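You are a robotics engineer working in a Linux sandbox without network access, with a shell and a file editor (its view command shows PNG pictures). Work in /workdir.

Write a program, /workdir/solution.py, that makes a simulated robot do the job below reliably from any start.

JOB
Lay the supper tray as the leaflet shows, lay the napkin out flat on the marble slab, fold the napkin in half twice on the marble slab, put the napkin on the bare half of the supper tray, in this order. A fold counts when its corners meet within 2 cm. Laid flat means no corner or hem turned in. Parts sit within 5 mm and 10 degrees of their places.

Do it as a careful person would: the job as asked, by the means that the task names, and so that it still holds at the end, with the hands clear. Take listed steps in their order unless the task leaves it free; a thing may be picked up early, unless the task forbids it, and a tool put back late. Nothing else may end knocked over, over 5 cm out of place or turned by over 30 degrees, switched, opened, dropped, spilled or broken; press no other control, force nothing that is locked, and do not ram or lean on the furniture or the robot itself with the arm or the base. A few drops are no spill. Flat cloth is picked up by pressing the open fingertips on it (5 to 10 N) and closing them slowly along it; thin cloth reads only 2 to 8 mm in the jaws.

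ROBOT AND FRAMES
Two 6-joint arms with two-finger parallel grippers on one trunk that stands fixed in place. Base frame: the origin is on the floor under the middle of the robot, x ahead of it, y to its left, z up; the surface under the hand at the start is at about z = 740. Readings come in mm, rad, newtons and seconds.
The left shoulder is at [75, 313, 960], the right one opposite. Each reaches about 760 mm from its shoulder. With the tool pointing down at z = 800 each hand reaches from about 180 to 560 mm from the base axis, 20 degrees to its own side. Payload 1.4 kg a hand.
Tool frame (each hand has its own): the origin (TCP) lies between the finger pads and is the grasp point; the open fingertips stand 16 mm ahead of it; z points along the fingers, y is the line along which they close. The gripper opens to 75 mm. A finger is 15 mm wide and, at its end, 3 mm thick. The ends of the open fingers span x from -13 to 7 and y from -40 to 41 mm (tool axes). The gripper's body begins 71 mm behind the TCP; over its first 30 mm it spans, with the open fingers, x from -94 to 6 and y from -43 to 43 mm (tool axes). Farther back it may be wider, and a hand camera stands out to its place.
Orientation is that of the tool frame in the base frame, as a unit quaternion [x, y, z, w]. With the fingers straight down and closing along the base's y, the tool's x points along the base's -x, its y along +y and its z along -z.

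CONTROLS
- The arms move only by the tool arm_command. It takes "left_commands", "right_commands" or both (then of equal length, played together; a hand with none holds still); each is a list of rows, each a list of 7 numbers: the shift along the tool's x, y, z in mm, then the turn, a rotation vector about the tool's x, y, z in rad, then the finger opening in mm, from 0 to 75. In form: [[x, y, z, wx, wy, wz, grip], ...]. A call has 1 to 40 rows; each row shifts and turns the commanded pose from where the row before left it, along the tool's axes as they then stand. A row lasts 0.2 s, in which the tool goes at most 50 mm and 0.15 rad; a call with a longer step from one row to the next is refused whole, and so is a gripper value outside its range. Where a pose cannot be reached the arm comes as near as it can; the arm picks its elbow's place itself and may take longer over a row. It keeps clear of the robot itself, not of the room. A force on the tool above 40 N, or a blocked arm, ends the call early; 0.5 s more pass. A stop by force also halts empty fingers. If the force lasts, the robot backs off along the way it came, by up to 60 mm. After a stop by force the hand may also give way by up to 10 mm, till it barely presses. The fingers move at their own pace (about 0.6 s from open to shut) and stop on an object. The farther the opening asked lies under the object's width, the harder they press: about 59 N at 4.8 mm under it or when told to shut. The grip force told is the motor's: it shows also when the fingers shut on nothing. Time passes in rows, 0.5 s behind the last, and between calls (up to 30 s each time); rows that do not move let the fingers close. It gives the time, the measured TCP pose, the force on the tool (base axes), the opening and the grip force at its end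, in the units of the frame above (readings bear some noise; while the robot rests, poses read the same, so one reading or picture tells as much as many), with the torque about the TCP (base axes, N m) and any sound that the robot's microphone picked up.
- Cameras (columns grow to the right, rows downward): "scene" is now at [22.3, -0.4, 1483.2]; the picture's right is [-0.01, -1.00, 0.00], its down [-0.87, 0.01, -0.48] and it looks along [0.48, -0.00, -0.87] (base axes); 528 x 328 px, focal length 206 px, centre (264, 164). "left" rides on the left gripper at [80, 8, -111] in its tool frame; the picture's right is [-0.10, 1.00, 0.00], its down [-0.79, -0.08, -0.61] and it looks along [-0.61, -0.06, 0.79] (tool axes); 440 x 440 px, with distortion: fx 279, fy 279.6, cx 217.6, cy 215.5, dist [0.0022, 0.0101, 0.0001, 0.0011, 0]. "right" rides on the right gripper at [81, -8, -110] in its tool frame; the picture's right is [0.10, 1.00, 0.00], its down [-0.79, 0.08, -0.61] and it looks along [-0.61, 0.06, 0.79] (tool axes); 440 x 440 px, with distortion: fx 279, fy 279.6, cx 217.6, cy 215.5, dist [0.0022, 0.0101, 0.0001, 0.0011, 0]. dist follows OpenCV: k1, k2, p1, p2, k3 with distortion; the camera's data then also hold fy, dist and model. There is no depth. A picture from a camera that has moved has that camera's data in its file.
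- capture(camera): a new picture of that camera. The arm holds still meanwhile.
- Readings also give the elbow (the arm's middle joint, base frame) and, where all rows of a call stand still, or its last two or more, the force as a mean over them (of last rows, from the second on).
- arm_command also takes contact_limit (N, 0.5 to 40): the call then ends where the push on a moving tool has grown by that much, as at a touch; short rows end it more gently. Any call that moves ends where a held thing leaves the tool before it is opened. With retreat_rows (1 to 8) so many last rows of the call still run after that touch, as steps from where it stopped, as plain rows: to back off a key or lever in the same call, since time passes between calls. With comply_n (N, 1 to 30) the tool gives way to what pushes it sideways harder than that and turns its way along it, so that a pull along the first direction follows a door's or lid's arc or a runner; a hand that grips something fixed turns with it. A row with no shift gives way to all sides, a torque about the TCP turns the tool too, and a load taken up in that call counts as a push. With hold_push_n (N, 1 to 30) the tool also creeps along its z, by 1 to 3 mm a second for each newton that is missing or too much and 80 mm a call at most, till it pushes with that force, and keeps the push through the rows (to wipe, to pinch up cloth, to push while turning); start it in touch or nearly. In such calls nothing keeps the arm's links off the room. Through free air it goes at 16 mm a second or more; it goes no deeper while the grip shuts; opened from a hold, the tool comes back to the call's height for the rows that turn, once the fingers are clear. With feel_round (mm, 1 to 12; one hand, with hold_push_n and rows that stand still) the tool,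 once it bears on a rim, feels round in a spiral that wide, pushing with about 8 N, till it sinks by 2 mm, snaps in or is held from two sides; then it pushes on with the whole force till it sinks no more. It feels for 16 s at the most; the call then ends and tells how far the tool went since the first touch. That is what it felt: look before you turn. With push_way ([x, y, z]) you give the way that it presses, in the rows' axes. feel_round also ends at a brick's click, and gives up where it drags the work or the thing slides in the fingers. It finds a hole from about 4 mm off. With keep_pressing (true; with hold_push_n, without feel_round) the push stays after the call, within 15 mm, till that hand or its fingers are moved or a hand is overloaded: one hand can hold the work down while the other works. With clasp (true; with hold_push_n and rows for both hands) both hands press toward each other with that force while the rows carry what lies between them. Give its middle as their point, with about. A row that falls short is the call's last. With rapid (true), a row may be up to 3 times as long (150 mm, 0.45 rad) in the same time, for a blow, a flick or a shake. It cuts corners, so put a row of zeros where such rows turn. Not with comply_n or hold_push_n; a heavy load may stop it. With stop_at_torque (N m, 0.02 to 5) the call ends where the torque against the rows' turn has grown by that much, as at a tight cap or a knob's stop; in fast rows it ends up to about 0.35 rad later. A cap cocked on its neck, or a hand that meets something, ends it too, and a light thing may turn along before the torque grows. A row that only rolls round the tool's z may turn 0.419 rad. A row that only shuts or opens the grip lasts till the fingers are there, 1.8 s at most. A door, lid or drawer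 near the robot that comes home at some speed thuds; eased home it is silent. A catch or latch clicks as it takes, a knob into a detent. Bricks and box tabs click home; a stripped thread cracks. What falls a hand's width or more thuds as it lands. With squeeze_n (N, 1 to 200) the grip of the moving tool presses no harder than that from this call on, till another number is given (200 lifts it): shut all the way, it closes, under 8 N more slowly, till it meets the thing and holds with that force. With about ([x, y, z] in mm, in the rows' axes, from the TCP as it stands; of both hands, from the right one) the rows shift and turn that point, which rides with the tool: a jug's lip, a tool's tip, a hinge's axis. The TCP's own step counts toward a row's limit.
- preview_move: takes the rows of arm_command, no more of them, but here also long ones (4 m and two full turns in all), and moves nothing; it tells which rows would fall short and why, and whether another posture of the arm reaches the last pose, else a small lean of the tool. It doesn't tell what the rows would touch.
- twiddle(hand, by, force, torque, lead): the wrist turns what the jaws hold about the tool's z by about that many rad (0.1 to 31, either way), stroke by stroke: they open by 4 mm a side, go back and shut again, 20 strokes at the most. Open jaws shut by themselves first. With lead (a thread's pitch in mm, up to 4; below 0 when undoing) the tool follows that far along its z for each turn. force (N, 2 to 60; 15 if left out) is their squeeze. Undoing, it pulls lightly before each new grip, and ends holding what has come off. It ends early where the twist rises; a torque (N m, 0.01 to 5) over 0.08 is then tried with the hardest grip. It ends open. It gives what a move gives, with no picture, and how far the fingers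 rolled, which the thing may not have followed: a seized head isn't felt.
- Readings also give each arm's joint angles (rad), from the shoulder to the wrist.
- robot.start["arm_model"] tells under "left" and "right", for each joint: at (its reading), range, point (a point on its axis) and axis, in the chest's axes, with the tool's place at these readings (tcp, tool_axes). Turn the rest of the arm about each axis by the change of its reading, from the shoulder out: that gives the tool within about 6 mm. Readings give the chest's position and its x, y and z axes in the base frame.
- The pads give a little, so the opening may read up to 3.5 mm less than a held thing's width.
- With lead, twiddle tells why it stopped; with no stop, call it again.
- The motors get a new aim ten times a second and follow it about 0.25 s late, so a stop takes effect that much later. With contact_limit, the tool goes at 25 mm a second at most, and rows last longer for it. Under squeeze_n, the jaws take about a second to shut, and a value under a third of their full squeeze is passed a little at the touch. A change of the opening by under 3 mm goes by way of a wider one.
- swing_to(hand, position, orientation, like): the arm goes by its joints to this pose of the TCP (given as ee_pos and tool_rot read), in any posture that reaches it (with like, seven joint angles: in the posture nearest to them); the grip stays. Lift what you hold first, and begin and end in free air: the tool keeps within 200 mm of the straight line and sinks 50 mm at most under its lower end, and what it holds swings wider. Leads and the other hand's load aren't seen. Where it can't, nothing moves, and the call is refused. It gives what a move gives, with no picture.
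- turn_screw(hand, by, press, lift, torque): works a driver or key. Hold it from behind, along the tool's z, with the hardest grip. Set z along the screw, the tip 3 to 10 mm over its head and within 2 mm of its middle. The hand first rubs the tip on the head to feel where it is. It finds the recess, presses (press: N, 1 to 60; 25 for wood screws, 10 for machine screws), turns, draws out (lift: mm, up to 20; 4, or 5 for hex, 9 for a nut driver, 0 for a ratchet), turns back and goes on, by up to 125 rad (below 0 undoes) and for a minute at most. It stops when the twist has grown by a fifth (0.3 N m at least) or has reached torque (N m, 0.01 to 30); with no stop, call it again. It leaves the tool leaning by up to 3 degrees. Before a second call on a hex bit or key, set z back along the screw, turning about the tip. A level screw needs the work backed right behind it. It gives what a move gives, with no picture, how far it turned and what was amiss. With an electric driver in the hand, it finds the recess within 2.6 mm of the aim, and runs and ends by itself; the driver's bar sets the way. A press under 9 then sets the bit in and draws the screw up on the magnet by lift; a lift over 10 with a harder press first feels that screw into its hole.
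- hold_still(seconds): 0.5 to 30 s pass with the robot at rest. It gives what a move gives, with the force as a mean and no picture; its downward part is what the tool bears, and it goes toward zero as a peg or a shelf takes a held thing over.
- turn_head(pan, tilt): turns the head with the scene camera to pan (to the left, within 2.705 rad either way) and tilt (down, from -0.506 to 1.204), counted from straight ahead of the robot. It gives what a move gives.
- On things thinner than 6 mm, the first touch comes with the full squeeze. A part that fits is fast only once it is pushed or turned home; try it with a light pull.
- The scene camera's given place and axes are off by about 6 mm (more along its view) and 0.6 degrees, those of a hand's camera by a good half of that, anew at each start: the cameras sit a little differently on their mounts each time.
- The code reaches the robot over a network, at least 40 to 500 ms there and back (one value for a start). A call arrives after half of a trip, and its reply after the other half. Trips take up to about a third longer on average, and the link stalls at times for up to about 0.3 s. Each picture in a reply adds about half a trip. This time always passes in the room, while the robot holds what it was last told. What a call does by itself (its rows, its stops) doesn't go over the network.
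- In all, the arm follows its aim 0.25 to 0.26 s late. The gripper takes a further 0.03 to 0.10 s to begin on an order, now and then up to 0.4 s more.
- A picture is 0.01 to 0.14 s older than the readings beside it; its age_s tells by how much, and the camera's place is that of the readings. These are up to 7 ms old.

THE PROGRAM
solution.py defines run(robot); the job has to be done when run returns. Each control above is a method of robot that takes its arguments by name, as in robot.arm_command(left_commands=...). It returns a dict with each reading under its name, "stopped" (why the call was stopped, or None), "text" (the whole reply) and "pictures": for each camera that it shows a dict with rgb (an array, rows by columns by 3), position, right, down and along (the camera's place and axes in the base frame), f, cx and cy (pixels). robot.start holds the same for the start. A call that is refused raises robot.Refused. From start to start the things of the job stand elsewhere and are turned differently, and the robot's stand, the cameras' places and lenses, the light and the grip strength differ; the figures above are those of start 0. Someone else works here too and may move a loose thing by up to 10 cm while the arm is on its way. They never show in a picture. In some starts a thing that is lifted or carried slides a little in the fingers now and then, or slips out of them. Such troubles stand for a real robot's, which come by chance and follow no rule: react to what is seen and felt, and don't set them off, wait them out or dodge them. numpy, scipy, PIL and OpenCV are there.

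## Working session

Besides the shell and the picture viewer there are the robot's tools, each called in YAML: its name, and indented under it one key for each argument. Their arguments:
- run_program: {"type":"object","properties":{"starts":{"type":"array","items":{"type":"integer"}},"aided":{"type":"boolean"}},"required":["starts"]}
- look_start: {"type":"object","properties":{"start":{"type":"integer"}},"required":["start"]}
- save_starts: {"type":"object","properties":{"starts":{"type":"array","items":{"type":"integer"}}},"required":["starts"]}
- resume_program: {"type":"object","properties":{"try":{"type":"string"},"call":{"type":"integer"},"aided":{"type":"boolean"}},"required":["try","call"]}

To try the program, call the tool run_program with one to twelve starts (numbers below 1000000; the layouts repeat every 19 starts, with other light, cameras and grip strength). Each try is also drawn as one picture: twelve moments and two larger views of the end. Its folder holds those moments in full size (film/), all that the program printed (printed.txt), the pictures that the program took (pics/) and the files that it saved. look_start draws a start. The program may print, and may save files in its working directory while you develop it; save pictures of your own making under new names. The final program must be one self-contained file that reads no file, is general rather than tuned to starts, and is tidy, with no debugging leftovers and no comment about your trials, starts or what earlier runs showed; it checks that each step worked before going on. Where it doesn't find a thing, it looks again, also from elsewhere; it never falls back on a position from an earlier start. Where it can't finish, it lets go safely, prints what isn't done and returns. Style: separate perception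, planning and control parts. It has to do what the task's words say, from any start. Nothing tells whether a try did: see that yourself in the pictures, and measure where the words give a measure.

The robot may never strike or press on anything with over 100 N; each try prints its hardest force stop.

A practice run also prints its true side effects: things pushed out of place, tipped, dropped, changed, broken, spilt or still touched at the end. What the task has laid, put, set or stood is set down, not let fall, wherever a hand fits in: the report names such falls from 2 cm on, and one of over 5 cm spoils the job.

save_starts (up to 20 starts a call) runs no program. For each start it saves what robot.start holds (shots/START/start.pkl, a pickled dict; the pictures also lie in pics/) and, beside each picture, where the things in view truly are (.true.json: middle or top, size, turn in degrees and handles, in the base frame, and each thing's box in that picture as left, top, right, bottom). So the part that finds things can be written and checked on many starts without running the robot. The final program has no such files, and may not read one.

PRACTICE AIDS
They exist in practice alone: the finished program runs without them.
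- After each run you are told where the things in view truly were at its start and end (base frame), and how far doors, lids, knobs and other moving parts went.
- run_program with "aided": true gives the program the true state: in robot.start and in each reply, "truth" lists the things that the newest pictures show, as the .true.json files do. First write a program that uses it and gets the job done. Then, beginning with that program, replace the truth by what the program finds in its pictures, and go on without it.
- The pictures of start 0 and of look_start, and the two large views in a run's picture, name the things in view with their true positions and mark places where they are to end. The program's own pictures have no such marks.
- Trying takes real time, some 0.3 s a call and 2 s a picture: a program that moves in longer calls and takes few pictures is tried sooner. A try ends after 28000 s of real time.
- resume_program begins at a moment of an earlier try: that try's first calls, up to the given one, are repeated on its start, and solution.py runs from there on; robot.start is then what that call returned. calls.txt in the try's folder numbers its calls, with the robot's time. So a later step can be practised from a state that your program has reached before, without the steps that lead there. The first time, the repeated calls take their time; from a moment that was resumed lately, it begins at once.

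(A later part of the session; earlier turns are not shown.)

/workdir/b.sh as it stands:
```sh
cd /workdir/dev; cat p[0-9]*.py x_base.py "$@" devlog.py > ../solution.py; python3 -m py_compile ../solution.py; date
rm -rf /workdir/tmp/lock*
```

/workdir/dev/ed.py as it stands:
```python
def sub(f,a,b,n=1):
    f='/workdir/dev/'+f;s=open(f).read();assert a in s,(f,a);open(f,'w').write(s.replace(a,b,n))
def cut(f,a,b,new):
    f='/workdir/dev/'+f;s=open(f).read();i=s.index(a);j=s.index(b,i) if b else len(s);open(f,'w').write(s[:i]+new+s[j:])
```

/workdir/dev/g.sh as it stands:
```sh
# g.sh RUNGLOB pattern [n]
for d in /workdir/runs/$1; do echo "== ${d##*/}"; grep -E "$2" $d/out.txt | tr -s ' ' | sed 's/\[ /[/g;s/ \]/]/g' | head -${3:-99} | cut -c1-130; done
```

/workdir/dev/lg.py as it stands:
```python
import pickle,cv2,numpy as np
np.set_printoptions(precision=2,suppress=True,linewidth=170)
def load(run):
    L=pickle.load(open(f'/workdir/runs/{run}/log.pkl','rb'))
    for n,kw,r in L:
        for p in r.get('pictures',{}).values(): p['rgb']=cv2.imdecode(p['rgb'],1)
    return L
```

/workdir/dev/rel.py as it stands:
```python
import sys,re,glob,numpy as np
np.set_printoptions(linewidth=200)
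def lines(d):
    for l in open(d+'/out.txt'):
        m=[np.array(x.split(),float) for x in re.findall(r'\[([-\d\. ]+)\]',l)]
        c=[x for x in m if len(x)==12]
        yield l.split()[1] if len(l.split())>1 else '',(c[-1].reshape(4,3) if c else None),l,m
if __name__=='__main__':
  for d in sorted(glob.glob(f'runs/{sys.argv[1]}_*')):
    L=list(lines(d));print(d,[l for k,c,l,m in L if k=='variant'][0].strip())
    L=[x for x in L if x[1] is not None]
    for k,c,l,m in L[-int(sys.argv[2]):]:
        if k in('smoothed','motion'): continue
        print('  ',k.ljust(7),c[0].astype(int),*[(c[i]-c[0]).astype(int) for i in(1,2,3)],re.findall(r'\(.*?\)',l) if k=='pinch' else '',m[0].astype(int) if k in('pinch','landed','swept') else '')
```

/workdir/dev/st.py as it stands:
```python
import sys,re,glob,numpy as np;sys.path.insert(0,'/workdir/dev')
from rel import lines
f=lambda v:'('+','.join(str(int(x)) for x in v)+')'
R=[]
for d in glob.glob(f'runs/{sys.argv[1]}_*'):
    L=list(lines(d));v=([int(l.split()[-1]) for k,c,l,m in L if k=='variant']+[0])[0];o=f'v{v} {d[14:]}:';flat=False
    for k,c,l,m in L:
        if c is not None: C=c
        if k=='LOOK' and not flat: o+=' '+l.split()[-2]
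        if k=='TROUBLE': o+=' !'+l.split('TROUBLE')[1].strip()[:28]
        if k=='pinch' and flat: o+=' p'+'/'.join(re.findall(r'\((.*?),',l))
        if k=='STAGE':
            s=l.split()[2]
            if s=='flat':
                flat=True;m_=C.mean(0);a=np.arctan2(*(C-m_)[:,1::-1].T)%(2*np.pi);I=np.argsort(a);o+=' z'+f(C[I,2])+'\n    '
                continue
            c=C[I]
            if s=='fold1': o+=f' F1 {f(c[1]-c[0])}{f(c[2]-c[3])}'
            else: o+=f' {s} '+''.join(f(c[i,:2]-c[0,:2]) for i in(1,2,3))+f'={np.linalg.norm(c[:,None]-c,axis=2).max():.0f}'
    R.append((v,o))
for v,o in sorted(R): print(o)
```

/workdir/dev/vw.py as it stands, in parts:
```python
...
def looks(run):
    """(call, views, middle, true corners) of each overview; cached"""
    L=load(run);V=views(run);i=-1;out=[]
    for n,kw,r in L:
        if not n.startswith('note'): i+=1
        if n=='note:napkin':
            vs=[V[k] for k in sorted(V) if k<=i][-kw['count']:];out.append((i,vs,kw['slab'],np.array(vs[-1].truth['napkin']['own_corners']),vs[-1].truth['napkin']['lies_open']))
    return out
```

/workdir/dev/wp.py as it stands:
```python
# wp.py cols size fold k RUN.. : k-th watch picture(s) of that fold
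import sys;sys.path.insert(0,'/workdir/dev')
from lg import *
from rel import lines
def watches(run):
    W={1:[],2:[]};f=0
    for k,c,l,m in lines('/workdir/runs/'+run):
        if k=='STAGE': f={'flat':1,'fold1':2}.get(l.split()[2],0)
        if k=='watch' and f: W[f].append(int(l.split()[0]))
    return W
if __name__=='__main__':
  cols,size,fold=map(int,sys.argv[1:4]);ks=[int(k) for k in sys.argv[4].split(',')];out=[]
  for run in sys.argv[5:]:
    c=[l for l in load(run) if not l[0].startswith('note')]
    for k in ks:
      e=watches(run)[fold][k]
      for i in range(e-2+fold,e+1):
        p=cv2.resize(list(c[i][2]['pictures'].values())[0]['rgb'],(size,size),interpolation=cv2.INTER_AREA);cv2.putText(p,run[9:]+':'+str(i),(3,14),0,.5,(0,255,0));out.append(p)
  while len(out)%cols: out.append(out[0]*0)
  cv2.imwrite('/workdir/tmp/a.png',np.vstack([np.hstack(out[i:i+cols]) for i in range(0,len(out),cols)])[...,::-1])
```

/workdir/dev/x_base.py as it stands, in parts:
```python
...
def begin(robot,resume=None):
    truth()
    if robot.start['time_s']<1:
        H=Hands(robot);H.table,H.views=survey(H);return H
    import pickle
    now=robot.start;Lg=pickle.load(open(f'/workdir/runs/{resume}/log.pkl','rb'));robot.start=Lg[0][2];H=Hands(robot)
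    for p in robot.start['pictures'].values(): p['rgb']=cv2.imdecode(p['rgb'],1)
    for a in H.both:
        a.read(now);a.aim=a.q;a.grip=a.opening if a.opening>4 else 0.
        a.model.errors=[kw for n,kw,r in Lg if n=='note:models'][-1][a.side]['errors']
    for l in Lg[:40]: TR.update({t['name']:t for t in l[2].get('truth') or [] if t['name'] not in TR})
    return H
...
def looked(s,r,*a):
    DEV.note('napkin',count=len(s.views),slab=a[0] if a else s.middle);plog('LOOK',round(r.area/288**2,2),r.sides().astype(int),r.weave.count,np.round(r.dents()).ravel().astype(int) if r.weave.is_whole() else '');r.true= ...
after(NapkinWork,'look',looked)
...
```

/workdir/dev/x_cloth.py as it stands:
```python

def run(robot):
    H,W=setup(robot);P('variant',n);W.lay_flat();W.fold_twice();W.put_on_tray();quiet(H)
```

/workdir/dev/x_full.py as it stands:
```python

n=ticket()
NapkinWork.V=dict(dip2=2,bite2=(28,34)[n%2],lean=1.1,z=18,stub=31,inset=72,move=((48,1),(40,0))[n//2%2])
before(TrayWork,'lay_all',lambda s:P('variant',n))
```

```bash
cd /workdir; sh b.sh x_full.py
```

```text
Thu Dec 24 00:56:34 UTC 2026
```

run_program:
  starts: [114,115,118,119,120,123,125,126,129,130,132]
  aided: true

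```text
start 114: the program ran to its end; ended at 817 s after 393 calls; force stops 0; side effects: none; picture: runs/042_start114/film.png
truly, at the start (base frame, mm): pudding cup middle [442.0, 354.0, 767.0], turned -177.0 degrees; cream bottle middle [333.0, 588.0, 780.0], turned 135.0 degrees; cinnamon shaker middle [347.0, 428.0, 779.0], turned 28.0 degrees; pudding spoon middle [240.0, 473.0, 765.0], turned -90.0 degrees; napkin middle [332.0, 163.0, 758.0], its own corners [[353.0, 241.0, 741.0], [363.0, 116.0, 741.0], [297.0, 61.0, 741.0], [220.0, 209.0, 741.0]], 32% lying open; marble slab top [365.0, 180.0, 740.0], turned -90.0 degrees; bare half of the supper tray top [286.0, -150.0, 748.0], turned -90.0 degrees; supper tray middle [350.0, -150.0, 752.0], turned -90.0 degrees; serving board middle [335.0, 470.0, 750.0], turned -90.0 degrees
truly, at the end (base frame, mm): pudding cup middle [472.0, -84.0, 775.0], turned 130.0 degrees; cream bottle middle [477.0, -157.0, 788.0], turned 30.0 degrees; cinnamon shaker middle [477.0, -222.0, 777.0], turned -144.0 degrees; pudding spoon middle [415.0, -141.0, 762.0], turned -90.0 degrees; napkin middle [287.0, -144.0, 753.0], its own corners [[351.0, -63.0, 749.0], [332.0, -60.0, 749.0], [355.0, -81.0, 773.0], [320.0, -150.0, 780.0]], 26% lying open; marble slab top [365.0, 180.0, 740.0], turned -90.0 degrees; bare half of the supper tray top [286.0, -150.0, 748.0], turned -90.0 degrees
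truly, parts that move: left lid clip turns from 0 (shut) to 70 (open) degrees: 70 at the start, 70 to 70 on the way, 70 at the end; little cooker dial turns from 0 (shut) to 180 (open) degrees: 0 at the start, 0 to 0 on the way, 0 at the end
real time 1261 cpu 42 MB 492

start 115: the program ran to its end; ended at 871 s after 391 calls; force stops 0; side effects: none; picture: runs/042_start115/film.png
truly, at the start (base frame, mm): pudding cup middle [477.0, 577.0, 773.0], turned 139.0 degrees; cream bottle middle [296.0, 362.0, 780.0], turned 69.0 degrees; cinnamon shaker middle [365.0, 348.0, 769.0], turned -90.0 degrees; pudding spoon middle [300.0, 492.0, 765.0], turned -93.0 degrees; napkin middle [382.0, 163.0, 758.0], its own corners [[403.0, 241.0, 741.0], [413.0, 116.0, 741.0], [347.0, 61.0, 741.0], [270.0, 209.0, 741.0]], 32% lying open; bare half of the supper tray top [336.0, -150.0, 748.0], turned -90.0 degrees; supper tray middle [400.0, -150.0, 752.0], turned -90.0 degrees; serving board middle [395.0, 483.0, 750.0], turned -93.0 degrees
truly, at the end (base frame, mm): pudding cup middle [523.0, -85.0, 775.0], turned 11.0 degrees; cream bottle middle [528.0, -158.0, 788.0], turned -44.0 degrees; cinnamon shaker middle [528.0, -223.0, 777.0], turned 121.0 degrees; pudding spoon middle [464.0, -142.0, 762.0], turned -90.0 degrees; napkin middle [340.0, -167.0, 752.0], its own corners [[416.0, -107.0, 749.0], [402.0, -101.0, 750.0], [417.0, -103.0, 749.0], [424.0, -113.0, 749.0]], 26% lying open; marble slab top [415.0, 180.0, 740.0], turned -90.0 degrees; bare half of the supper tray top [336.0, -150.0, 748.0], turned -90.0 degrees
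truly, parts that move: left lid clip turns from 0 (shut) to 70 (open) degrees: 70 at the start, 70 to 70 on the way, 70 at the end; little cooker dial turns from 0 (shut) to 180 (open) degrees: 0 at the start, 0 to 0 on the way, 0 at the end
real time 1259 cpu 45 MB 543

start 118: the program ran to its end; ended at 1318 s after 559 calls; force stops 0; side effects: none; picture: runs/042_start118/film.png
truly, at the start (base frame, mm): pudding cup middle [322.0, 435.0, 767.0], turned 55.0 degrees; cream bottle middle [317.0, 672.0, 790.0], turned 147.0 degrees; cinnamon shaker middle [394.0, 674.0, 779.0], turned -1.0 degrees; pudding spoon middle [251.0, 596.0, 765.0], turned -82.0 degrees; napkin middle [332.0, 263.0, 758.0], its own corners [[353.0, 341.0, 741.0], [363.0, 216.0, 741.0], [297.0, 161.0, 741.0], [220.0, 309.0, 741.0]], 32% lying open; marble slab top [365.0, 280.0, 740.0], turned -90.0 degrees; bare half of the supper tray top [286.0, -50.0, 748.0], turned -90.0 degrees; supper tray middle [350.0, -50.0, 752.0], turned -90.0 degrees; serving board middle [345.0, 605.0, 750.0], turned -82.0 degrees; supper tray leaflet middle [697.0, 286.0, 873.0], turned -94.0 degrees
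truly, at the end (base frame, mm): pudding cup middle [473.0, 15.0, 775.0], turned -48.0 degrees; cream bottle middle [479.0, -57.0, 788.0], turned -168.0 degrees; cinnamon shaker middle [479.0, -122.0, 777.0], turned -179.0 degrees; pudding spoon middle [416.0, -41.0, 762.0], turned -90.0 degrees; napkin middle [303.0, -55.0, 752.0], its own corners [[380.0, 2.0, 749.0], [380.0, 9.0, 749.0], [380.0, 9.0, 755.0], [370.0, 10.0, 759.0]], 24% lying open; marble slab top [365.0, 280.0, 740.0], turned -90.0 degrees; bare half of the supper tray top [287.0, -50.0, 748.0], turned -90.0 degrees
truly, parts that move: left lid clip turns from 0 (shut) to 70 (open) degrees: 70 at the start, 70 to 70 on the way, 70 at the end; little cooker dial turns from 0 (shut) to 180 (open) degrees: 0 at the start, 0 to 0 on the way, 0 at the end; right lid clip turns from 0 (shut) to 70 (open) degrees: 70 at the start, 70 to 70 on the way, 70 at the end
real time 1814 cpu 72 MB 561

start 119: the program ran to its end; ended at 833 s after 379 calls; force stops 0; side effects: none; picture: runs/042_start119/film.png
truly, at the start (base frame, mm): pudding cup middle [429.0, 424.0, 767.0], turned 161.0 degrees; cream bottle middle [320.0, 586.0, 790.0], turned 132.0 degrees; cinnamon shaker middle [353.0, 385.0, 769.0], turned -53.0 degrees; pudding spoon middle [239.0, 574.0, 765.0], turned -100.0 degrees; napkin middle [332.0, 213.0, 758.0], its own corners [[353.0, 291.0, 741.0], [363.0, 166.0, 741.0], [297.0, 111.0, 741.0], [220.0, 259.0, 741.0]], 32% lying open; bare half of the supper tray top [286.0, -100.0, 748.0], turned -90.0 degrees; serving board middle [332.0, 554.0, 750.0], turned -100.0 degrees; supper tray middle [350.0, -100.0, 752.0], turned -90.0 degrees
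truly, at the end (base frame, mm): pudding cup middle [473.0, -35.0, 775.0], turned 108.0 degrees; cream bottle middle [477.0, -109.0, 788.0], turned 34.0 degrees; cinnamon shaker middle [477.0, -174.0, 777.0], turned 126.0 degrees; pudding spoon middle [414.0, -93.0, 762.0], turned -91.0 degrees; napkin middle [296.0, -101.0, 752.0], its own corners [[360.0, -25.0, 749.0], [357.0, -24.0, 749.0], [366.0, -25.0, 756.0], [359.0, -37.0, 753.0]], 26% lying open; marble slab top [365.0, 230.0, 740.0], turned -90.0 degrees; bare half of the supper tray top [286.0, -100.0, 748.0], turned -90.0 degrees
truly, parts that move: left lid clip turns from 0 (shut) to 70 (open) degrees: 70 at the start, 70 to 70 on the way, 70 at the end; little cooker dial turns from 0 (shut) to 180 (open) degrees: 0 at the start, 0 to 0 on the way, 0 at the end
real time 1208 cpu 42 MB 482

start 120: the program ran to its end; ended at 789 s after 381 calls; force stops 0; side effects: none; picture: runs/042_start120/film.png
truly, at the start (base frame, mm): pudding cup middle [339.0, 390.0, 767.0], turned -132.0 degrees; cream bottle middle [415.0, 464.0, 790.0], turned -134.0 degrees; cinnamon shaker middle [332.0, 616.0, 769.0], turned -71.0 degrees; pudding spoon middle [245.0, 539.0, 765.0], turned -106.0 degrees; napkin middle [332.0, 213.0, 758.0], its own corners [[353.0, 291.0, 741.0], [363.0, 166.0, 741.0], [297.0, 111.0, 741.0], [219.0, 259.0, 741.0]], 32% lying open; marble slab top [365.0, 230.0, 740.0], turned -90.0 degrees; bare half of the supper tray top [286.0, -100.0, 748.0], turned -90.0 degrees; supper tray middle [350.0, -100.0, 752.0], turned -90.0 degrees; serving board middle [335.0, 510.0, 750.0], turned -106.0 degrees
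truly, at the end (base frame, mm): pudding cup middle [473.0, -35.0, 775.0], turned 170.0 degrees; cream bottle middle [478.0, -109.0, 788.0], turned 152.0 degrees; cinnamon shaker middle [477.0, -174.0, 777.0], turned 85.0 degrees; pudding spoon middle [414.0, -93.0, 762.0], turned -90.0 degrees; napkin middle [295.0, -97.0, 752.0], its own corners [[363.0, -30.0, 749.0], [356.0, -18.0, 749.0], [378.0, -38.0, 749.0], [350.0, -27.0, 759.0]], 27% lying open; bare half of the supper tray top [286.0, -100.0, 748.0], turned -90.0 degrees
truly, parts that move: left lid clip turns from 0 (shut) to 70 (open) degrees: 70 at the start, 70 to 70 on the way, 70 at the end; little cooker dial turns from 0 (shut) to 180 (open) degrees: 0 at the start, 0 to 0 on the way, 0 at the end; right lid clip turns from 0 (shut) to 70 (open) degrees: 70 at the start, 70 to 70 on the way, 70 at the end
real time 1145 cpu 40 MB 488

start 123: the program ran to its end; ended at 902 s after 440 calls; force stops 0; side effects: none; picture: runs/042_start123/film.png
truly, at the start (base frame, mm): pudding cup middle [438.0, 675.0, 767.0], turned 165.0 degrees; cream bottle middle [680.0, 415.0, 759.0], turned 176.0 degrees; cinnamon shaker middle [486.0, 430.0, 755.0], turned -3.0 degrees; pudding spoon middle [347.0, 563.0, 765.0], turned -91.0 degrees; napkin middle [432.0, 263.0, 758.0], its own corners [[453.0, 341.0, 741.0], [463.0, 216.0, 741.0], [397.0, 161.0, 741.0], [320.0, 309.0, 741.0]], 32% lying open; marble slab top [465.0, 280.0, 740.0], turned -90.0 degrees; bare half of the supper tray top [386.0, -50.0, 748.0], turned -90.0 degrees; supper tray middle [450.0, -50.0, 752.0], turned -90.0 degrees; serving board middle [442.0, 558.0, 750.0], turned -91.0 degrees
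truly, at the end (base frame, mm): pudding cup middle [573.0, 16.0, 775.0], turned 93.0 degrees; cream bottle middle [577.0, -59.0, 788.0], turned -109.0 degrees; pudding spoon middle [513.0, -44.0, 763.0], turned -89.0 degrees; napkin middle [397.0, -52.0, 753.0], its own corners [[459.0, 29.0, 758.0], [468.0, 15.0, 750.0], [471.0, 19.0, 750.0], [401.0, -68.0, 764.0]], 26% lying open; marble slab top [465.0, 280.0, 740.0], turned -90.0 degrees; bare half of the supper tray top [386.0, -50.0, 748.0], turned -90.0 degrees
truly, parts that move: left lid clip turns from 0 (shut) to 70 (open) degrees: 70 at the start, 70 to 70 on the way, 70 at the end; little cooker dial turns from 0 (shut) to 180 (open) degrees: 0 at the start, 0 to 0 on the way, 0 at the end; right lid clip turns from 0 (shut) to 70 (open) degrees: 70 at the start, 70 to 70 on the way, 70 at the end
real time 1280 cpu 48 MB 496

start 125: the program ran to its end; ended at 1267 s after 599 calls; force stops 0; side effects: none; picture: runs/042_start125/film.png
truly, at the start (base frame, mm): pudding cup middle [420.0, 357.0, 767.0], turned 3.0 degrees; cream bottle middle [449.0, 534.0, 790.0], turned -136.0 degrees; cinnamon shaker middle [380.0, 345.0, 755.0], turned -173.0 degrees; pudding spoon middle [290.0, 473.0, 765.0], turned -90.0 degrees; napkin middle [382.0, 163.0, 758.0], its own corners [[403.0, 241.0, 741.0], [413.0, 116.0, 741.0], [347.0, 61.0, 741.0], [270.0, 209.0, 741.0]], 32% lying open; marble slab top [415.0, 180.0, 740.0], turned -90.0 degrees; bare half of the supper tray top [336.0, -150.0, 748.0], turned -90.0 degrees; supper tray middle [400.0, -150.0, 752.0], turned -90.0 degrees; serving board middle [385.0, 470.0, 750.0], turned -90.0 degrees
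truly, at the end (base frame, mm): cream bottle middle [529.0, -159.0, 788.0], turned 126.0 degrees; cinnamon shaker middle [527.0, -223.0, 777.0], turned -33.0 degrees; pudding spoon middle [465.0, -144.0, 762.0], turned -91.0 degrees; napkin middle [391.0, 317.0, 752.0], its own corners [[445.0, 390.0, 762.0], [466.0, 385.0, 748.0], [304.0, 275.0, 741.0], [460.0, 377.0, 745.0]], 26% lying open; marble slab top [415.0, 180.0, 740.0], turned -90.0 degrees; bare half of the supper tray top [337.0, -150.0, 748.0], turned -90.0 degrees
truly, parts that move: left lid clip turns from 0 (shut) to 70 (open) degrees: 70 at the start, 70 to 70 on the way, 70 at the end; little cooker dial turns from 0 (shut) to 180 (open) degrees: 0 at the start, 0 to 0 on the way, 0 at the end
Not done: put it on the tray (the napkin is not in view)
real time 1763 cpu 57 MB 539

start 126: the program ran to its end; ended at 936 s after 475 calls; force stops 0; side effects: none; picture: runs/042_start126/film.png
truly, at the start (base frame, mm): pudding cup middle [424.0, 445.0, 777.0], turned -162.0 degrees; cream bottle middle [355.0, 519.0, 790.0], turned 118.0 degrees; cinnamon shaker middle [337.0, 358.0, 755.0], turned -164.0 degrees; pudding spoon middle [220.0, 461.0, 765.0], turned -75.0 degrees; napkin middle [332.0, 213.0, 758.0], its own corners [[353.0, 291.0, 741.0], [363.0, 166.0, 741.0], [297.0, 111.0, 741.0], [219.0, 259.0, 741.0]], 32% lying open; marble slab top [365.0, 230.0, 740.0], turned -90.0 degrees; bare half of the supper tray top [286.0, -100.0, 748.0], turned -90.0 degrees; supper tray middle [350.0, -100.0, 752.0], turned -90.0 degrees; serving board middle [312.0, 482.0, 750.0], turned -75.0 degrees; supper tray leaflet middle [711.0, 167.0, 873.0], turned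 -101.0 degrees
truly, at the end (base frame, mm): pudding cup middle [473.0, -33.0, 775.0], turned 145.0 degrees; cream bottle middle [478.0, -109.0, 788.0], turned 28.0 degrees; cinnamon shaker middle [478.0, -173.0, 777.0], turned -25.0 degrees; pudding spoon middle [414.0, -91.0, 762.0], turned -90.0 degrees; napkin middle [301.0, -81.0, 752.0], its own corners [[372.0, -11.0, 749.0], [370.0, -10.0, 749.0], [370.0, -9.0, 750.0], [374.0, -21.0, 753.0]], 24% lying open; marble slab top [365.0, 230.0, 740.0], turned -90.0 degrees; bare half of the supper tray top [286.0, -100.0, 748.0], turned -90.0 degrees
truly, parts that move: left lid clip turns from 0 (shut) to 70 (open) degrees: 70 at the start, 70 to 70 on the way, 70 at the end; little cooker dial turns from 0 (shut) to 180 (open) degrees: 0 at the start, 0 to 0 on the way, 0 at the end
real time 1365 cpu 50 MB 535

start 129: the program ran to its end; ended at 913 s after 455 calls; force stops 0; side effects: none; picture: runs/042_start129/film.png
truly, at the start (base frame, mm): pudding cup middle [411.0, 411.0, 773.0], turned -178.0 degrees; cream bottle middle [351.0, 653.0, 759.0], turned -8.0 degrees; cinnamon shaker middle [379.0, 508.0, 779.0], turned 56.0 degrees; pudding spoon middle [249.0, 541.0, 765.0], turned -99.0 degrees; napkin middle [332.0, 213.0, 758.0], its own corners [[353.0, 291.0, 741.0], [363.0, 166.0, 741.0], [297.0, 111.0, 741.0], [219.0, 259.0, 741.0]], 32% lying open; marble slab top [365.0, 230.0, 740.0], turned -90.0 degrees; bare half of the supper tray top [286.0, -100.0, 748.0], turned -90.0 degrees; supper tray middle [350.0, -100.0, 752.0], turned -90.0 degrees; serving board middle [342.0, 522.0, 750.0], turned -99.0 degrees
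truly, at the end (base frame, mm): pudding cup middle [472.0, -34.0, 775.0], turned -132.0 degrees; cream bottle middle [477.0, -109.0, 788.0], turned -35.0 degrees; cinnamon shaker middle [477.0, -173.0, 777.0], turned -126.0 degrees; pudding spoon middle [414.0, -93.0, 762.0], turned -91.0 degrees; napkin middle [292.0, -94.0, 751.0], its own corners [[355.0, -18.0, 749.0], [346.0, -8.0, 749.0], [348.0, -8.0, 749.0], [350.0, -26.0, 754.0]], 26% lying open; marble slab top [365.0, 230.0, 740.0], turned -90.0 degrees; bare half of the supper tray top [286.0, -100.0, 748.0], turned -90.0 degrees
truly, parts that move: left lid clip turns from 0 (shut) to 70 (open) degrees: 70 at the start, 70 to 70 on the way, 70 at the end; little cooker dial turns from 0 (shut) to 180 (open) degrees: 0 at the start, 0 to 0 on the way, 0 at the end
real time 1407 cpu 48 MB 538

start 130: the program ran to its end; ended at 833 s after 414 calls; force stops 0; side effects: none; picture: runs/042_start130/film.png
truly, at the start (base frame, mm): pudding cup middle [195.0, 518.0, 767.0], turned 136.0 degrees; cream bottle middle [409.0, 434.0, 790.0], turned 99.0 degrees; cinnamon shaker middle [399.0, 339.0, 769.0], turned -159.0 degrees; pudding spoon middle [267.0, 491.0, 765.0], turned -84.0 degrees; napkin middle [382.0, 163.0, 758.0], its own corners [[403.0, 241.0, 741.0], [413.0, 116.0, 741.0], [347.0, 61.0, 741.0], [270.0, 209.0, 741.0]], 32% lying open; marble slab top [415.0, 180.0, 740.0], turned -90.0 degrees; bare half of the supper tray top [336.0, -150.0, 748.0], turned -90.0 degrees; serving board middle [362.0, 498.0, 750.0], turned -84.0 degrees; supper tray middle [400.0, -150.0, 752.0], turned -90.0 degrees
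truly, at the end (base frame, mm): pudding cup middle [523.0, -84.0, 775.0], turned 144.0 degrees; cream bottle middle [526.0, -157.0, 788.0], turned 11.0 degrees; cinnamon shaker middle [527.0, -223.0, 777.0], turned 56.0 degrees; pudding spoon middle [463.0, -144.0, 762.0], turned -90.0 degrees; napkin middle [340.0, -147.0, 752.0], its own corners [[414.0, -77.0, 749.0], [405.0, -67.0, 749.0], [394.0, -66.0, 750.0], [395.0, -78.0, 753.0]], 26% lying open; marble slab top [415.0, 180.0, 740.0], turned -90.0 degrees; bare half of the supper tray top [336.0, -150.0, 748.0], turned -90.0 degrees
truly, parts that move: left lid clip turns from 0 (shut) to 70 (open) degrees: 70 at the start, 70 to 70 on the way, 70 at the end; little cooker dial turns from 0 (shut) to 180 (open) degrees: 0 at the start, 0 to 0 on the way, 0 at the end
real time 1246 cpu 45 MB 498

start 132: the program ran to its end; ended at 812 s after 364 calls; force stops 0; side effects: none; picture: runs/042_start132/film.png
truly, at the start (base frame, mm): pudding cup middle [270.0, 391.0, 767.0], turned -120.0 degrees; cream bottle middle [377.0, 408.0, 780.0], turned -12.0 degrees; cinnamon shaker middle [397.0, 623.0, 779.0], turned -169.0 degrees; pudding spoon middle [274.0, 551.0, 765.0], turned -80.0 degrees; napkin middle [332.0, 213.0, 758.0], its own corners [[353.0, 291.0, 741.0], [363.0, 166.0, 741.0], [297.0, 111.0, 741.0], [220.0, 259.0, 741.0]], 32% lying open; bare half of the supper tray top [286.0, -100.0, 748.0], turned -90.0 degrees; serving board middle [368.0, 565.0, 750.0], turned -80.0 degrees; supper tray middle [350.0, -100.0, 752.0], turned -90.0 degrees
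truly, at the end (base frame, mm): pudding cup middle [472.0, -35.0, 775.0], turned 135.0 degrees; cream bottle middle [476.0, -108.0, 788.0], turned -94.0 degrees; cinnamon shaker middle [477.0, -172.0, 777.0], turned 2.0 degrees; pudding spoon middle [414.0, -92.0, 762.0], turned -91.0 degrees; napkin middle [298.0, -98.0, 753.0], its own corners [[373.0, -25.0, 750.0], [363.0, -24.0, 750.0], [364.0, -27.0, 764.0], [364.0, -41.0, 753.0]], 25% lying open; bare half of the supper tray top [286.0, -100.0, 748.0], turned -90.0 degrees
truly, parts that move: left lid clip turns from 0 (shut) to 70 (open) degrees: 70 at the start, 70 to 70 on the way, 70 at the end; little cooker dial turns from 0 (shut) to 180 (open) degrees: 0 at the start, 0 to 0 on the way, 0 at the end
real time 1197 cpu 41 MB 510
```

```bash
cd /workdir; python3 dev/st.py 042; sh dev/g.sh '042_*' 'TROUBLE|Error'
```

```text
v0 125: !a hand was stopped [None, No 0.32 0.42 0.96 0.89 0.9 0.9 z(2,12,18,11)
     !the fingers closed on nothin !the fingers closed on nothin !the fingers closed on nothin p1.8/0.7 F1 (19,-22,9)(-209,113,9) p1.8 fold2 (17,-13)(-151,-127)(13,-41)=204 ironed (21,-5)(-140,-120)(15,-13)=198 !the fingers closed on nothin
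v1 118: !an arm was stopped on its wa !the cup slipped [None, None] !a hand was stopped [None, No !the bottle slipped [None, No !the bottle has been moved [N !a straight move is out of re 0.32 0.4 0.88 0.95 0.95 z(8,16,8,17)
     p1.6/2.0 F1 (1,10,0)(18,10,0) p3.1 fold2 (1,9)(0,9)(-21,9)=27 ironed (1,9)(0,11)(-13,14)=23 p3.0 tray (0,7)(0,7)(-10,8)=16
v2 114: 0.32 0.4 0.93 0.97 0.96 z(1,17,1,22)
     !a hand was stopped ['stopped p1.6/1.6 F1 (-18,12,0)(4,5,-2) p2.3 fold2 (-18,10)(-1,9)(-22,-70)=89 ironed (-19,10)(7,-15)(-39,-71)=87 p2.7 tray (-19,3)(4,-18)(-31,-87)=97
v3 132: 0.32 0.44 0.96 0.98 z(7,16,1,10)
     p1.9/1.5 F1 (-10,0,-2)(-5,-3,-2) p2.5 fold2 (-11,1)(-11,-1)(-8,-2)=20 ironed (-10,-1)(-7,4)(-6,2)=11 p7.1 tray (-10,1)(-9,-2)(-9,-16)=19
v4 130: 0.32 0.48 0.89 0.95 0.94 z(1,16,1,12)
     p1.6/1.9 F1 (-9,14,0)(13,10,7) p1.9 fold2 (-9,10)(-28,9)(-34,-3)=36 ironed (-9,9)(-21,9)(-23,1)=23 p1.9 tray (-9,10)(-20,11)(-19,-1)=23
v5 129: 0.32 0.48 0.88 0.88 0.88 0.96 0.96 z(3,2,1,20)
     p1.7/1.7 F1 (-7,13,0)(9,8,10) p2.3 fold2 (-9,12)(-11,12)(-16,-7)=23 ironed (-9,11)(-6,13)(-9,-7)=21 p2.3 tray (-9,10)(-7,10)(-5,-8)=19
v6 126: !the shaker doesn't go into i 0.32 0.41 !the napkin slipped, or a han 0.61 0.94 0.96 z(8,11,1,23)
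     p1.9/1.9 F1 (-3,3,1)(-1,6,7) p3.5 fold2 (-2,3)(-3,6)(-1,2)=7 ironed (-2,3)(-2,6)(1,3)=6 p8.3 tray (-2,1)(-2,2)(2,-10)=13
v7 119: 0.32 0.42 0.92 0.97 0.97 z(4,12,16,16)
     p1.7/1.3 F1 (-2,6,0)(0,10,-5) p2.3 fold2 (-2,5)(2,4)(-9,3)=15 ironed (-3,4)(6,4)(-3,2)=11 p2.5 tray (-3,1)(6,0)(-1,-12)=14
v8 115: 0.32 0.41 0.94 0.94 0.96 z(12,13,7,15)
     p1.7/1.6 F1 (-13,8,-4)(1,0,3) p2.0 fold2 (-14,7)(-3,8)(3,-3)=20 ironed (-15,8)(-3,8)(8,-3)=25 p2.4 tray (-14,6)(1,4)(8,-6)=25
v9 120: 0.32 0.48 0.81 0.95 z(1,15,6,9)
     p1.7/2.0 F1 (-5,10,0)(30,18,4) p2.6 fold2 (-7,10)(6,-10)(-29,-1)=41 ironed (-7,12)(12,-13)(-17,9)=38 p3.0 tray (-7,12)(15,-8)(-13,3)=32
v10 123: 0.32 0.44 0.94 0.94 z(11,17,7,13)
     p1.6/8.1 F1 (9,-9,-6)(2,-6,4) p2.2 fold2 (11,-11)(15,-2)(-56,-77)=104 ironed (10,-11)(14,-1)(-65,-81)=113 p3.8 tray (9,-14)(12,-10)(-58,-97)=113
== 042_start114
296 TROUBLE a hand was stopped ['stopped in row 5 (right hand): the held thing left the tool; the commanded pose is now the measur
== 042_start115
== 042_start118
55 TROUBLE an arm was stopped on its way [None, None]
97 TROUBLE the cup slipped [None, None]
120 TROUBLE a hand was stopped [None, None]
196 TROUBLE the bottle slipped [None, None]
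219 TROUBLE the bottle has been moved [None, None]
346 TROUBLE a straight move is out of reach [None, None]
== 042_start119
== 042_start120
== 042_start123
== 042_start125
257 TROUBLE a hand was stopped [None, None]
444 TROUBLE the fingers closed on nothing [None, None]
463 TROUBLE the fingers closed on nothing [None, None]
493 TROUBLE the fingers closed on nothing [None, None]
592 TROUBLE the fingers closed on nothing [None, None]
== 042_start126
208 TROUBLE the shaker doesn't go into its holder [None, None]
326 TROUBLE the napkin slipped, or a hand was stopped ['stopped in row 25 (right hand): the held thing left the tool; the commande
== 042_start129
== 042_start130
== 042_start132
```

```bash
cd /workdir; mkdir -p tmp/v042; cp dev/p[0-9]*.py dev/x_base.py tmp/v042/; python3 dev/f1.py 042 1 | sed 's/ w([-0-9,]*)//;s/ o([-0-9,]*)//'; python3 dev/f1.py 042 2 | sed 's/ w([-0-9,]*)//;s/ o([-0-9,]*)//'; grep -h "landed.*\] -\?0\.[3-9]" runs/042*/out.txt | awk -F']' '{print substr($2,1,6)}' | tr '\n' ' '; cd dev; python3 sv.py 042 ironed 100 105 1.08 6; cp ../tmp/a.png ../tmp/b.png;  python3 wp.py 6 227 2 2 $(cd ../runs; ls -d 042*); cd ..; python3 -c "
import cv2,numpy as np
a=cv2.imread('tmp/a.png');b=cv2.imread('tmp/b.png');cv2.imwrite('tmp/a.png',np.vstack([a[:,:1360],b[:,:1360]]))"
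```

```text
v0 125L 1.8,89,0 p(-1,4,2) w(2,-21) w(0,-21) tip(-7,-24,2) l(-10,-18,3) r(-5,-10,5)b(1,-1) s(20,-21,9)
v1 118L 1.6,93,-5 p(0,5,20) w(-3,5) w(-4,6) tip(-30,4,12) l(-30,6,32) r(0,10,1)b(0,2) s(1,10,0)
v2 114L 1.6,-85,0 p(-4,17,19) w(-1,4) w(-1,6) tip(-30,-2,14) l(-35,15,32) r(-14,12,0)b(0,3) s(-19,11,0)
v3 132L 1.9,92,0 p(-1,10,17) w(4,1) w(3,3) tip(-24,-1,8) l(-22,6,24) r(-3,2,-1)b(1,1) s(-10,0,-2)
v4 130L 1.6,91,-5 p(2,17,15) w(0,3) w(-2,3) tip(-26,3,20) l(-25,18,34) r(-6,17,0)b(0,1) s(-9,14,0)
v5 129L 1.7,87,0 p(2,12,16) w(-1,8) w(-1,12) tip(-30,1,15) l(-29,7,31) r(-6,11,0)b(1,0) s(-9,12,0)
v6 126L 1.9,84,0 p(-3,13,17) w(-1,2) w(1,5) tip(-22,2,10) l(-23,11,26) r(0,3,2)b(1,0) s(-3,3,1)
v7 119L 1.7,87,-5 p(-6,19,15) w(-1,1) w(-1,0) tip(-16,-15,13) l(-24,5,28) r(-2,6,0)b(0,1) s(-3,6,0)
v8 115L 1.7,88,0 p(-1,16,16) w(-1,1) w(-2,2) tip(-26,0,5) l(-27,14,20) r(-7,11,-3)b(1,2) s(-13,8,-4)
v9 120L 1.7,86,-5 p(5,7,12) w(-1,3) w(0,4) tip(-31,5,15) l(-26,10,27) r(-19,-4,34)b(0,0) s(-6,9,0)
v10 123L 1.6,91,0 p(-3,-6,17) w(0,1) w(2,2) tip(-15,2,4) l(-16,-7,21) r(-19,-15,26)b(0,-1) s(10,-8,-6)
v0 125R 0.7,89,5 p(12,-14,0) w(-3,-22) w(-7,-19) tip(-15,-16,6) l(-216,98,7) r(-217,99,8)b(0,0) s(-213,106,9)
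v1 118R 2.0,92,5 p(2,-13,0) w(0,4) w(0,3) tip(-32,15,1) l(-30,4,0) r(-9,7,7)b(1,-2) s(18,10,0)
v2 114R 1.6,90,5 p(2,-7,13) w(1,-1) w(2,0) tip(-18,1,-4) l(-17,-8,7) r(3,3,-2)b(5,-5) s(4,5,-2)
v3 132R 1.5,92,5 p(2,-13,0) w(1,-6) w(3,-7) tip(-30,15,4) l(-32,3,1) r(-10,-4,-8)b(-1,-1) s(-5,-3,-2)
v4 130R 1.9,93,0 p(2,-8,3) w(-4,-1) w(-5,-1) tip(-25,15,9) l(-25,6,11) r(1,12,8)b(1,-1) s(13,10,7)
v5 129R 1.7,86,4 p(3,-7,2) w(2,4) w(0,2) tip(-31,3,-8) l(-28,-2,-9) r(-11,9,6)b(3,-5) s(8,9,10)
v6 126R 1.9,85,4 p(2,-2,0) w(-3,-2) w(-12,12) tip(-23,13,1) l(-21,12,1) r(-5,12,8)b(0,1) s(-2,6,7)
v7 119R 1.3,84,5 p(-9,1,1) w(-5,-1) w(-6,0) tip(-25,-2,-1) l(-27,15,-10) r(1,7,-10)b(1,-3) s(-1,10,-5)
v8 115R 1.6,87,5 p(1,-16,12) w(-2,-2) w(-1,2) tip(-25,6,4) l(-27,-8,15) r(-2,-5,1)b(1,-1) s(1,0,3)
v9 120R 2.0,84,0 p(6,-6,6) w(-2,-1) w(-1,-1) tip(-36,19,8) l(-32,12,13) r(-29,17,3)b(0,0) s(27,22,4)
v10 123R 8.1,83,9 p(-6,-13,14) w(2,0) w(1,-1) tip(-22,-2,1) l(-28,-18,9) r(-8,-14,0)b(4,-2) s(2,-6,4)
v0 125L 1.8,-25,0 p(45,-31,4) w(3,-5) w(0,-4) tip(-26,-40,15) l(11,-28,14)(-134,-141,1) r(18,-39,24)(-135,-144,-2)b(0,0) s(16,-11,-17)(-125,-136,-20)
v1 118L 3.1,-2,0 p(42,-19,14) w(2,2) w(0,6) tip(-73,-27,17) l(-20,-40,41)(1,-30,40) r(-22,6,15)(-1,9,9)b(0,0) s(-15,12,12)(-2,11,6)
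v2 114L 2.3,-2,0 p(57,-7,-7) w(2,-5) w(2,-5) tip(-56,-41,17) l(-11,-64,38)(0,-10,42) r(-13,-72,36)(-2,9,2)b(-1,0) s(-30,-75,26)(9,-14,23)
v3 132L 2.5,7,0 p(58,-26,5) w(-1,0) w(-1,3) tip(-72,-28,12) l(-8,-42,29)(-11,-41,24) r(-8,-2,15)(-11,-1,17)b(0,0) s(-6,2,7)(-7,4,8)
v4 130L 1.9,2,0 p(30,-21,-4) w(-2,1) w(-4,3) tip(-77,-40,17) l(-52,-43,42)(-19,-25,37) r(-34,-6,12)(-29,7,1)b(0,0) s(-23,-1,4)(-22,7,0)
v5 129L 2.3,-5,0 p(48,3,18) w(1,-1) w(-1,-3) tip(-59,-50,20) l(-22,-31,46)(-36,-6,52) r(-14,-10,11)(-13,9,0)b(0,0) s(-7,-9,5)(-9,11,0)
v6 126L 3.5,-5,0 p(68,-20,11) w(0,-1) w(0,4) tip(-72,-25,18) l(-6,-38,50)(-2,-25,45) r(-1,2,5)(-4,6,0)b(0,0) s(1,3,1)(-3,6,0)
v7 119L 2.3,-6,0 p(53,19,23) w(-2,2) w(10,4) tip(-63,-39,17) l(-16,-1,26)(-3,-1,34) r(-9,2,5)(2,4,14)b(0,0) s(-3,2,4)(6,5,7)
v8 115L 2.0,1,0 p(57,-17,-4) w(-1,0) w(3,3) tip(-71,-32,12) l(-17,-39,45)(-7,0,22) r(3,-3,-1)(-4,8,0)b(0,1) s(8,-2,0)(-4,8,0)
v9 120L 2.6,-4,0 p(36,-17,5) w(0,-1) w(-1,4) tip(-68,-26,19) l(-29,-32,34)(6,-9,0) r(-28,-7,20)(8,-9,0)b(0,0) s(-18,5,12)(14,-10,0)
v10 123L 2.2,-1,0 p(47,-15,-3) w(2,-3) w(3,-3) tip(-54,-38,9) l(-41,-73,32)(11,-46,28) r(-47,-83,18)(15,0,10)b(0,2) s(-55,-88,13)(14,1,-2)
 [90,   [75,   [-84  0.01   -0.87  [90,   [90,   -0.01  -0.87  [89,   [89,   -0.01  -0.62  [90,   [90,   -0.01  -0.86  [90,   [90,   -0.01  -0.87  [89,   [89,   -0.01  -0.66  [89,   [75,   [91  [88  [91  -0.01  -0.71  [90  [82,   -0.01  -0.82  [90,   [82,   -0.01  -0.83  [89,   [74,   -0.01  -0.87  [89,   [82,   -0.01  -0.87 Traceback (most recent call last):
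  File "/workdir/dev/sv.py", line 7, in <module>
    A=overviews(r);fl=[o for o in A if o['stage']=='flat']
  File "/workdir/dev/cache.py", line 11, in overviews
    g=S.Grid(m-260,m+260);pts=g.points(m[2]+3);red,seen=S.mosaic(vs,pts,lambda v:v.redness);rgb=np.uint8(S.mosaic(vs,pts,lambda v:v.rgb)[0])
             ~^~~~
TypeError: unsupported operand type(s) for -: 'NoneType' and 'int'
Traceback (most recent call last):
  File "<string>", line 3, in <module>
    a=cv2.imread('tmp/a.png');b=cv2.imread('tmp/b.png');cv2.imwrite('tmp/a.png',np.vstack([a[:,:1360],b[:,:1360]]))
                                                                                ~~~~~~~~~^^^^^^^^^^^^^^^^^^^^^^^^^
ValueError: all the input array dimensions except for the concatenation axis must match exactly, but along dimension 1, the array at index 0 has size 1360 and the array at index 1 has size 1250
```

View /workdir/tmp/a.png

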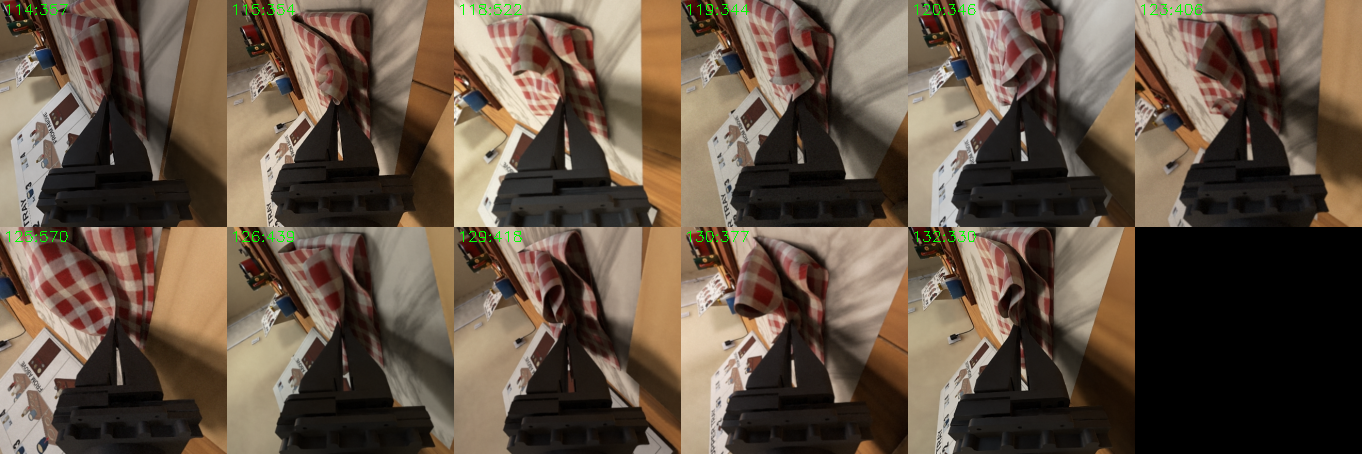

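```bash
cd /workdir/dev; python3 - <<'EOF'
from ed import *
sub('x_base.py',"slab=a[0] if a else s.middle","slab=a[0] if a and a[0] is not None else s.middle")
sub('vw.py',"out.append((i,vs,kw['slab'],","out.append((i,vs,out[-1][2] if kw['slab'] is None else kw['slab'],")
from wp import *
out=[]
for run in ['042_start120','042_start118','042_start130','042_start132','042_start126','042_start115']:
    c=[l for l in load(run) if not l[0].startswith('note')]
    out.append(np.vstack([cv2.resize(c[e][2]['pictures']['right']['rgb'][:330,60:390],(226,226),interpolation=cv2.INTER_AREA) for e in watches(run)[1][:3]]))
cv2.imwrite('/workdir/tmp/a.png',np.hstack(out)[...,::-1])
EOF
```

```text
(no output)
```

View /workdir/tmp/a.png

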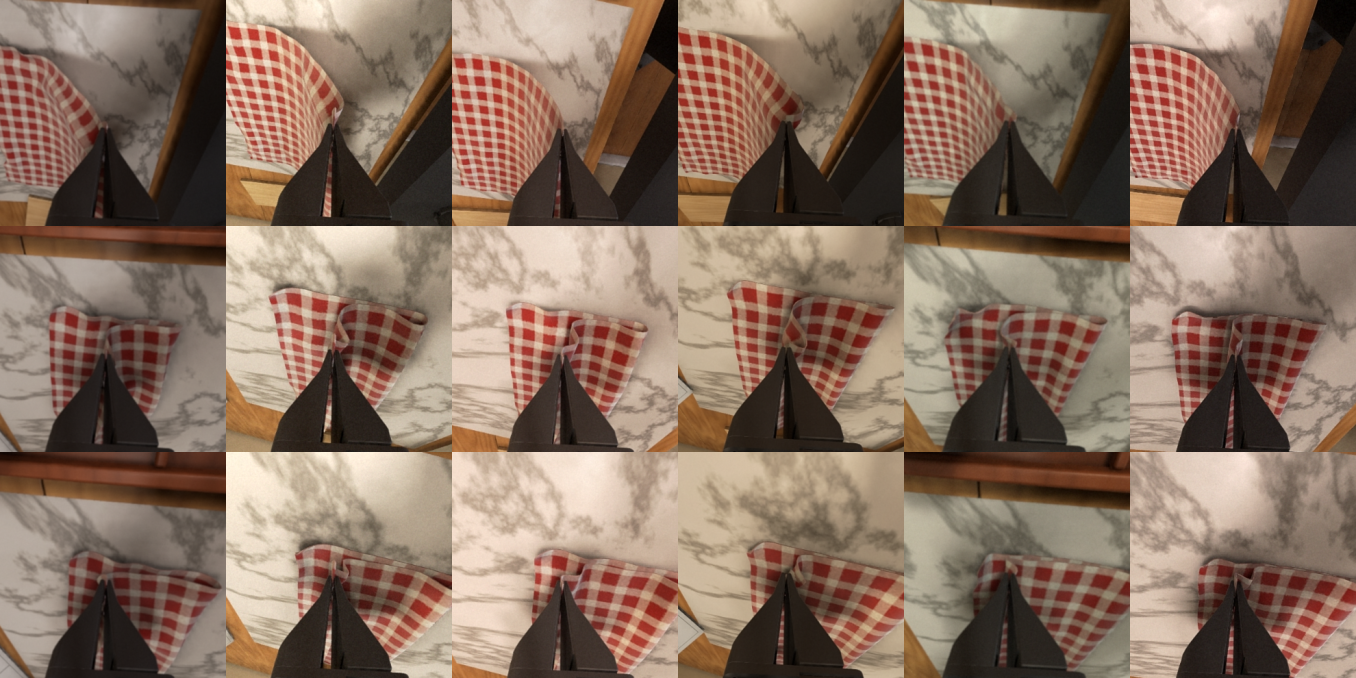

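```bash
cd /workdir/dev; python3 sv.py 042 fold2 100 105 1.08 6; cp ../tmp/a.png ../tmp/b.png; python3 sv.py 042 fold1 90 170 1 4;  cd ..; python3 -c "
import cv2,numpy as np
a=cv2.imread('tmp/a.png');b=cv2.imread('tmp/b.png');cv2.imwrite('tmp/a.png',np.vstack([a[:,:1360],b[:,:1360]]))"
```

```text
(no output)
```

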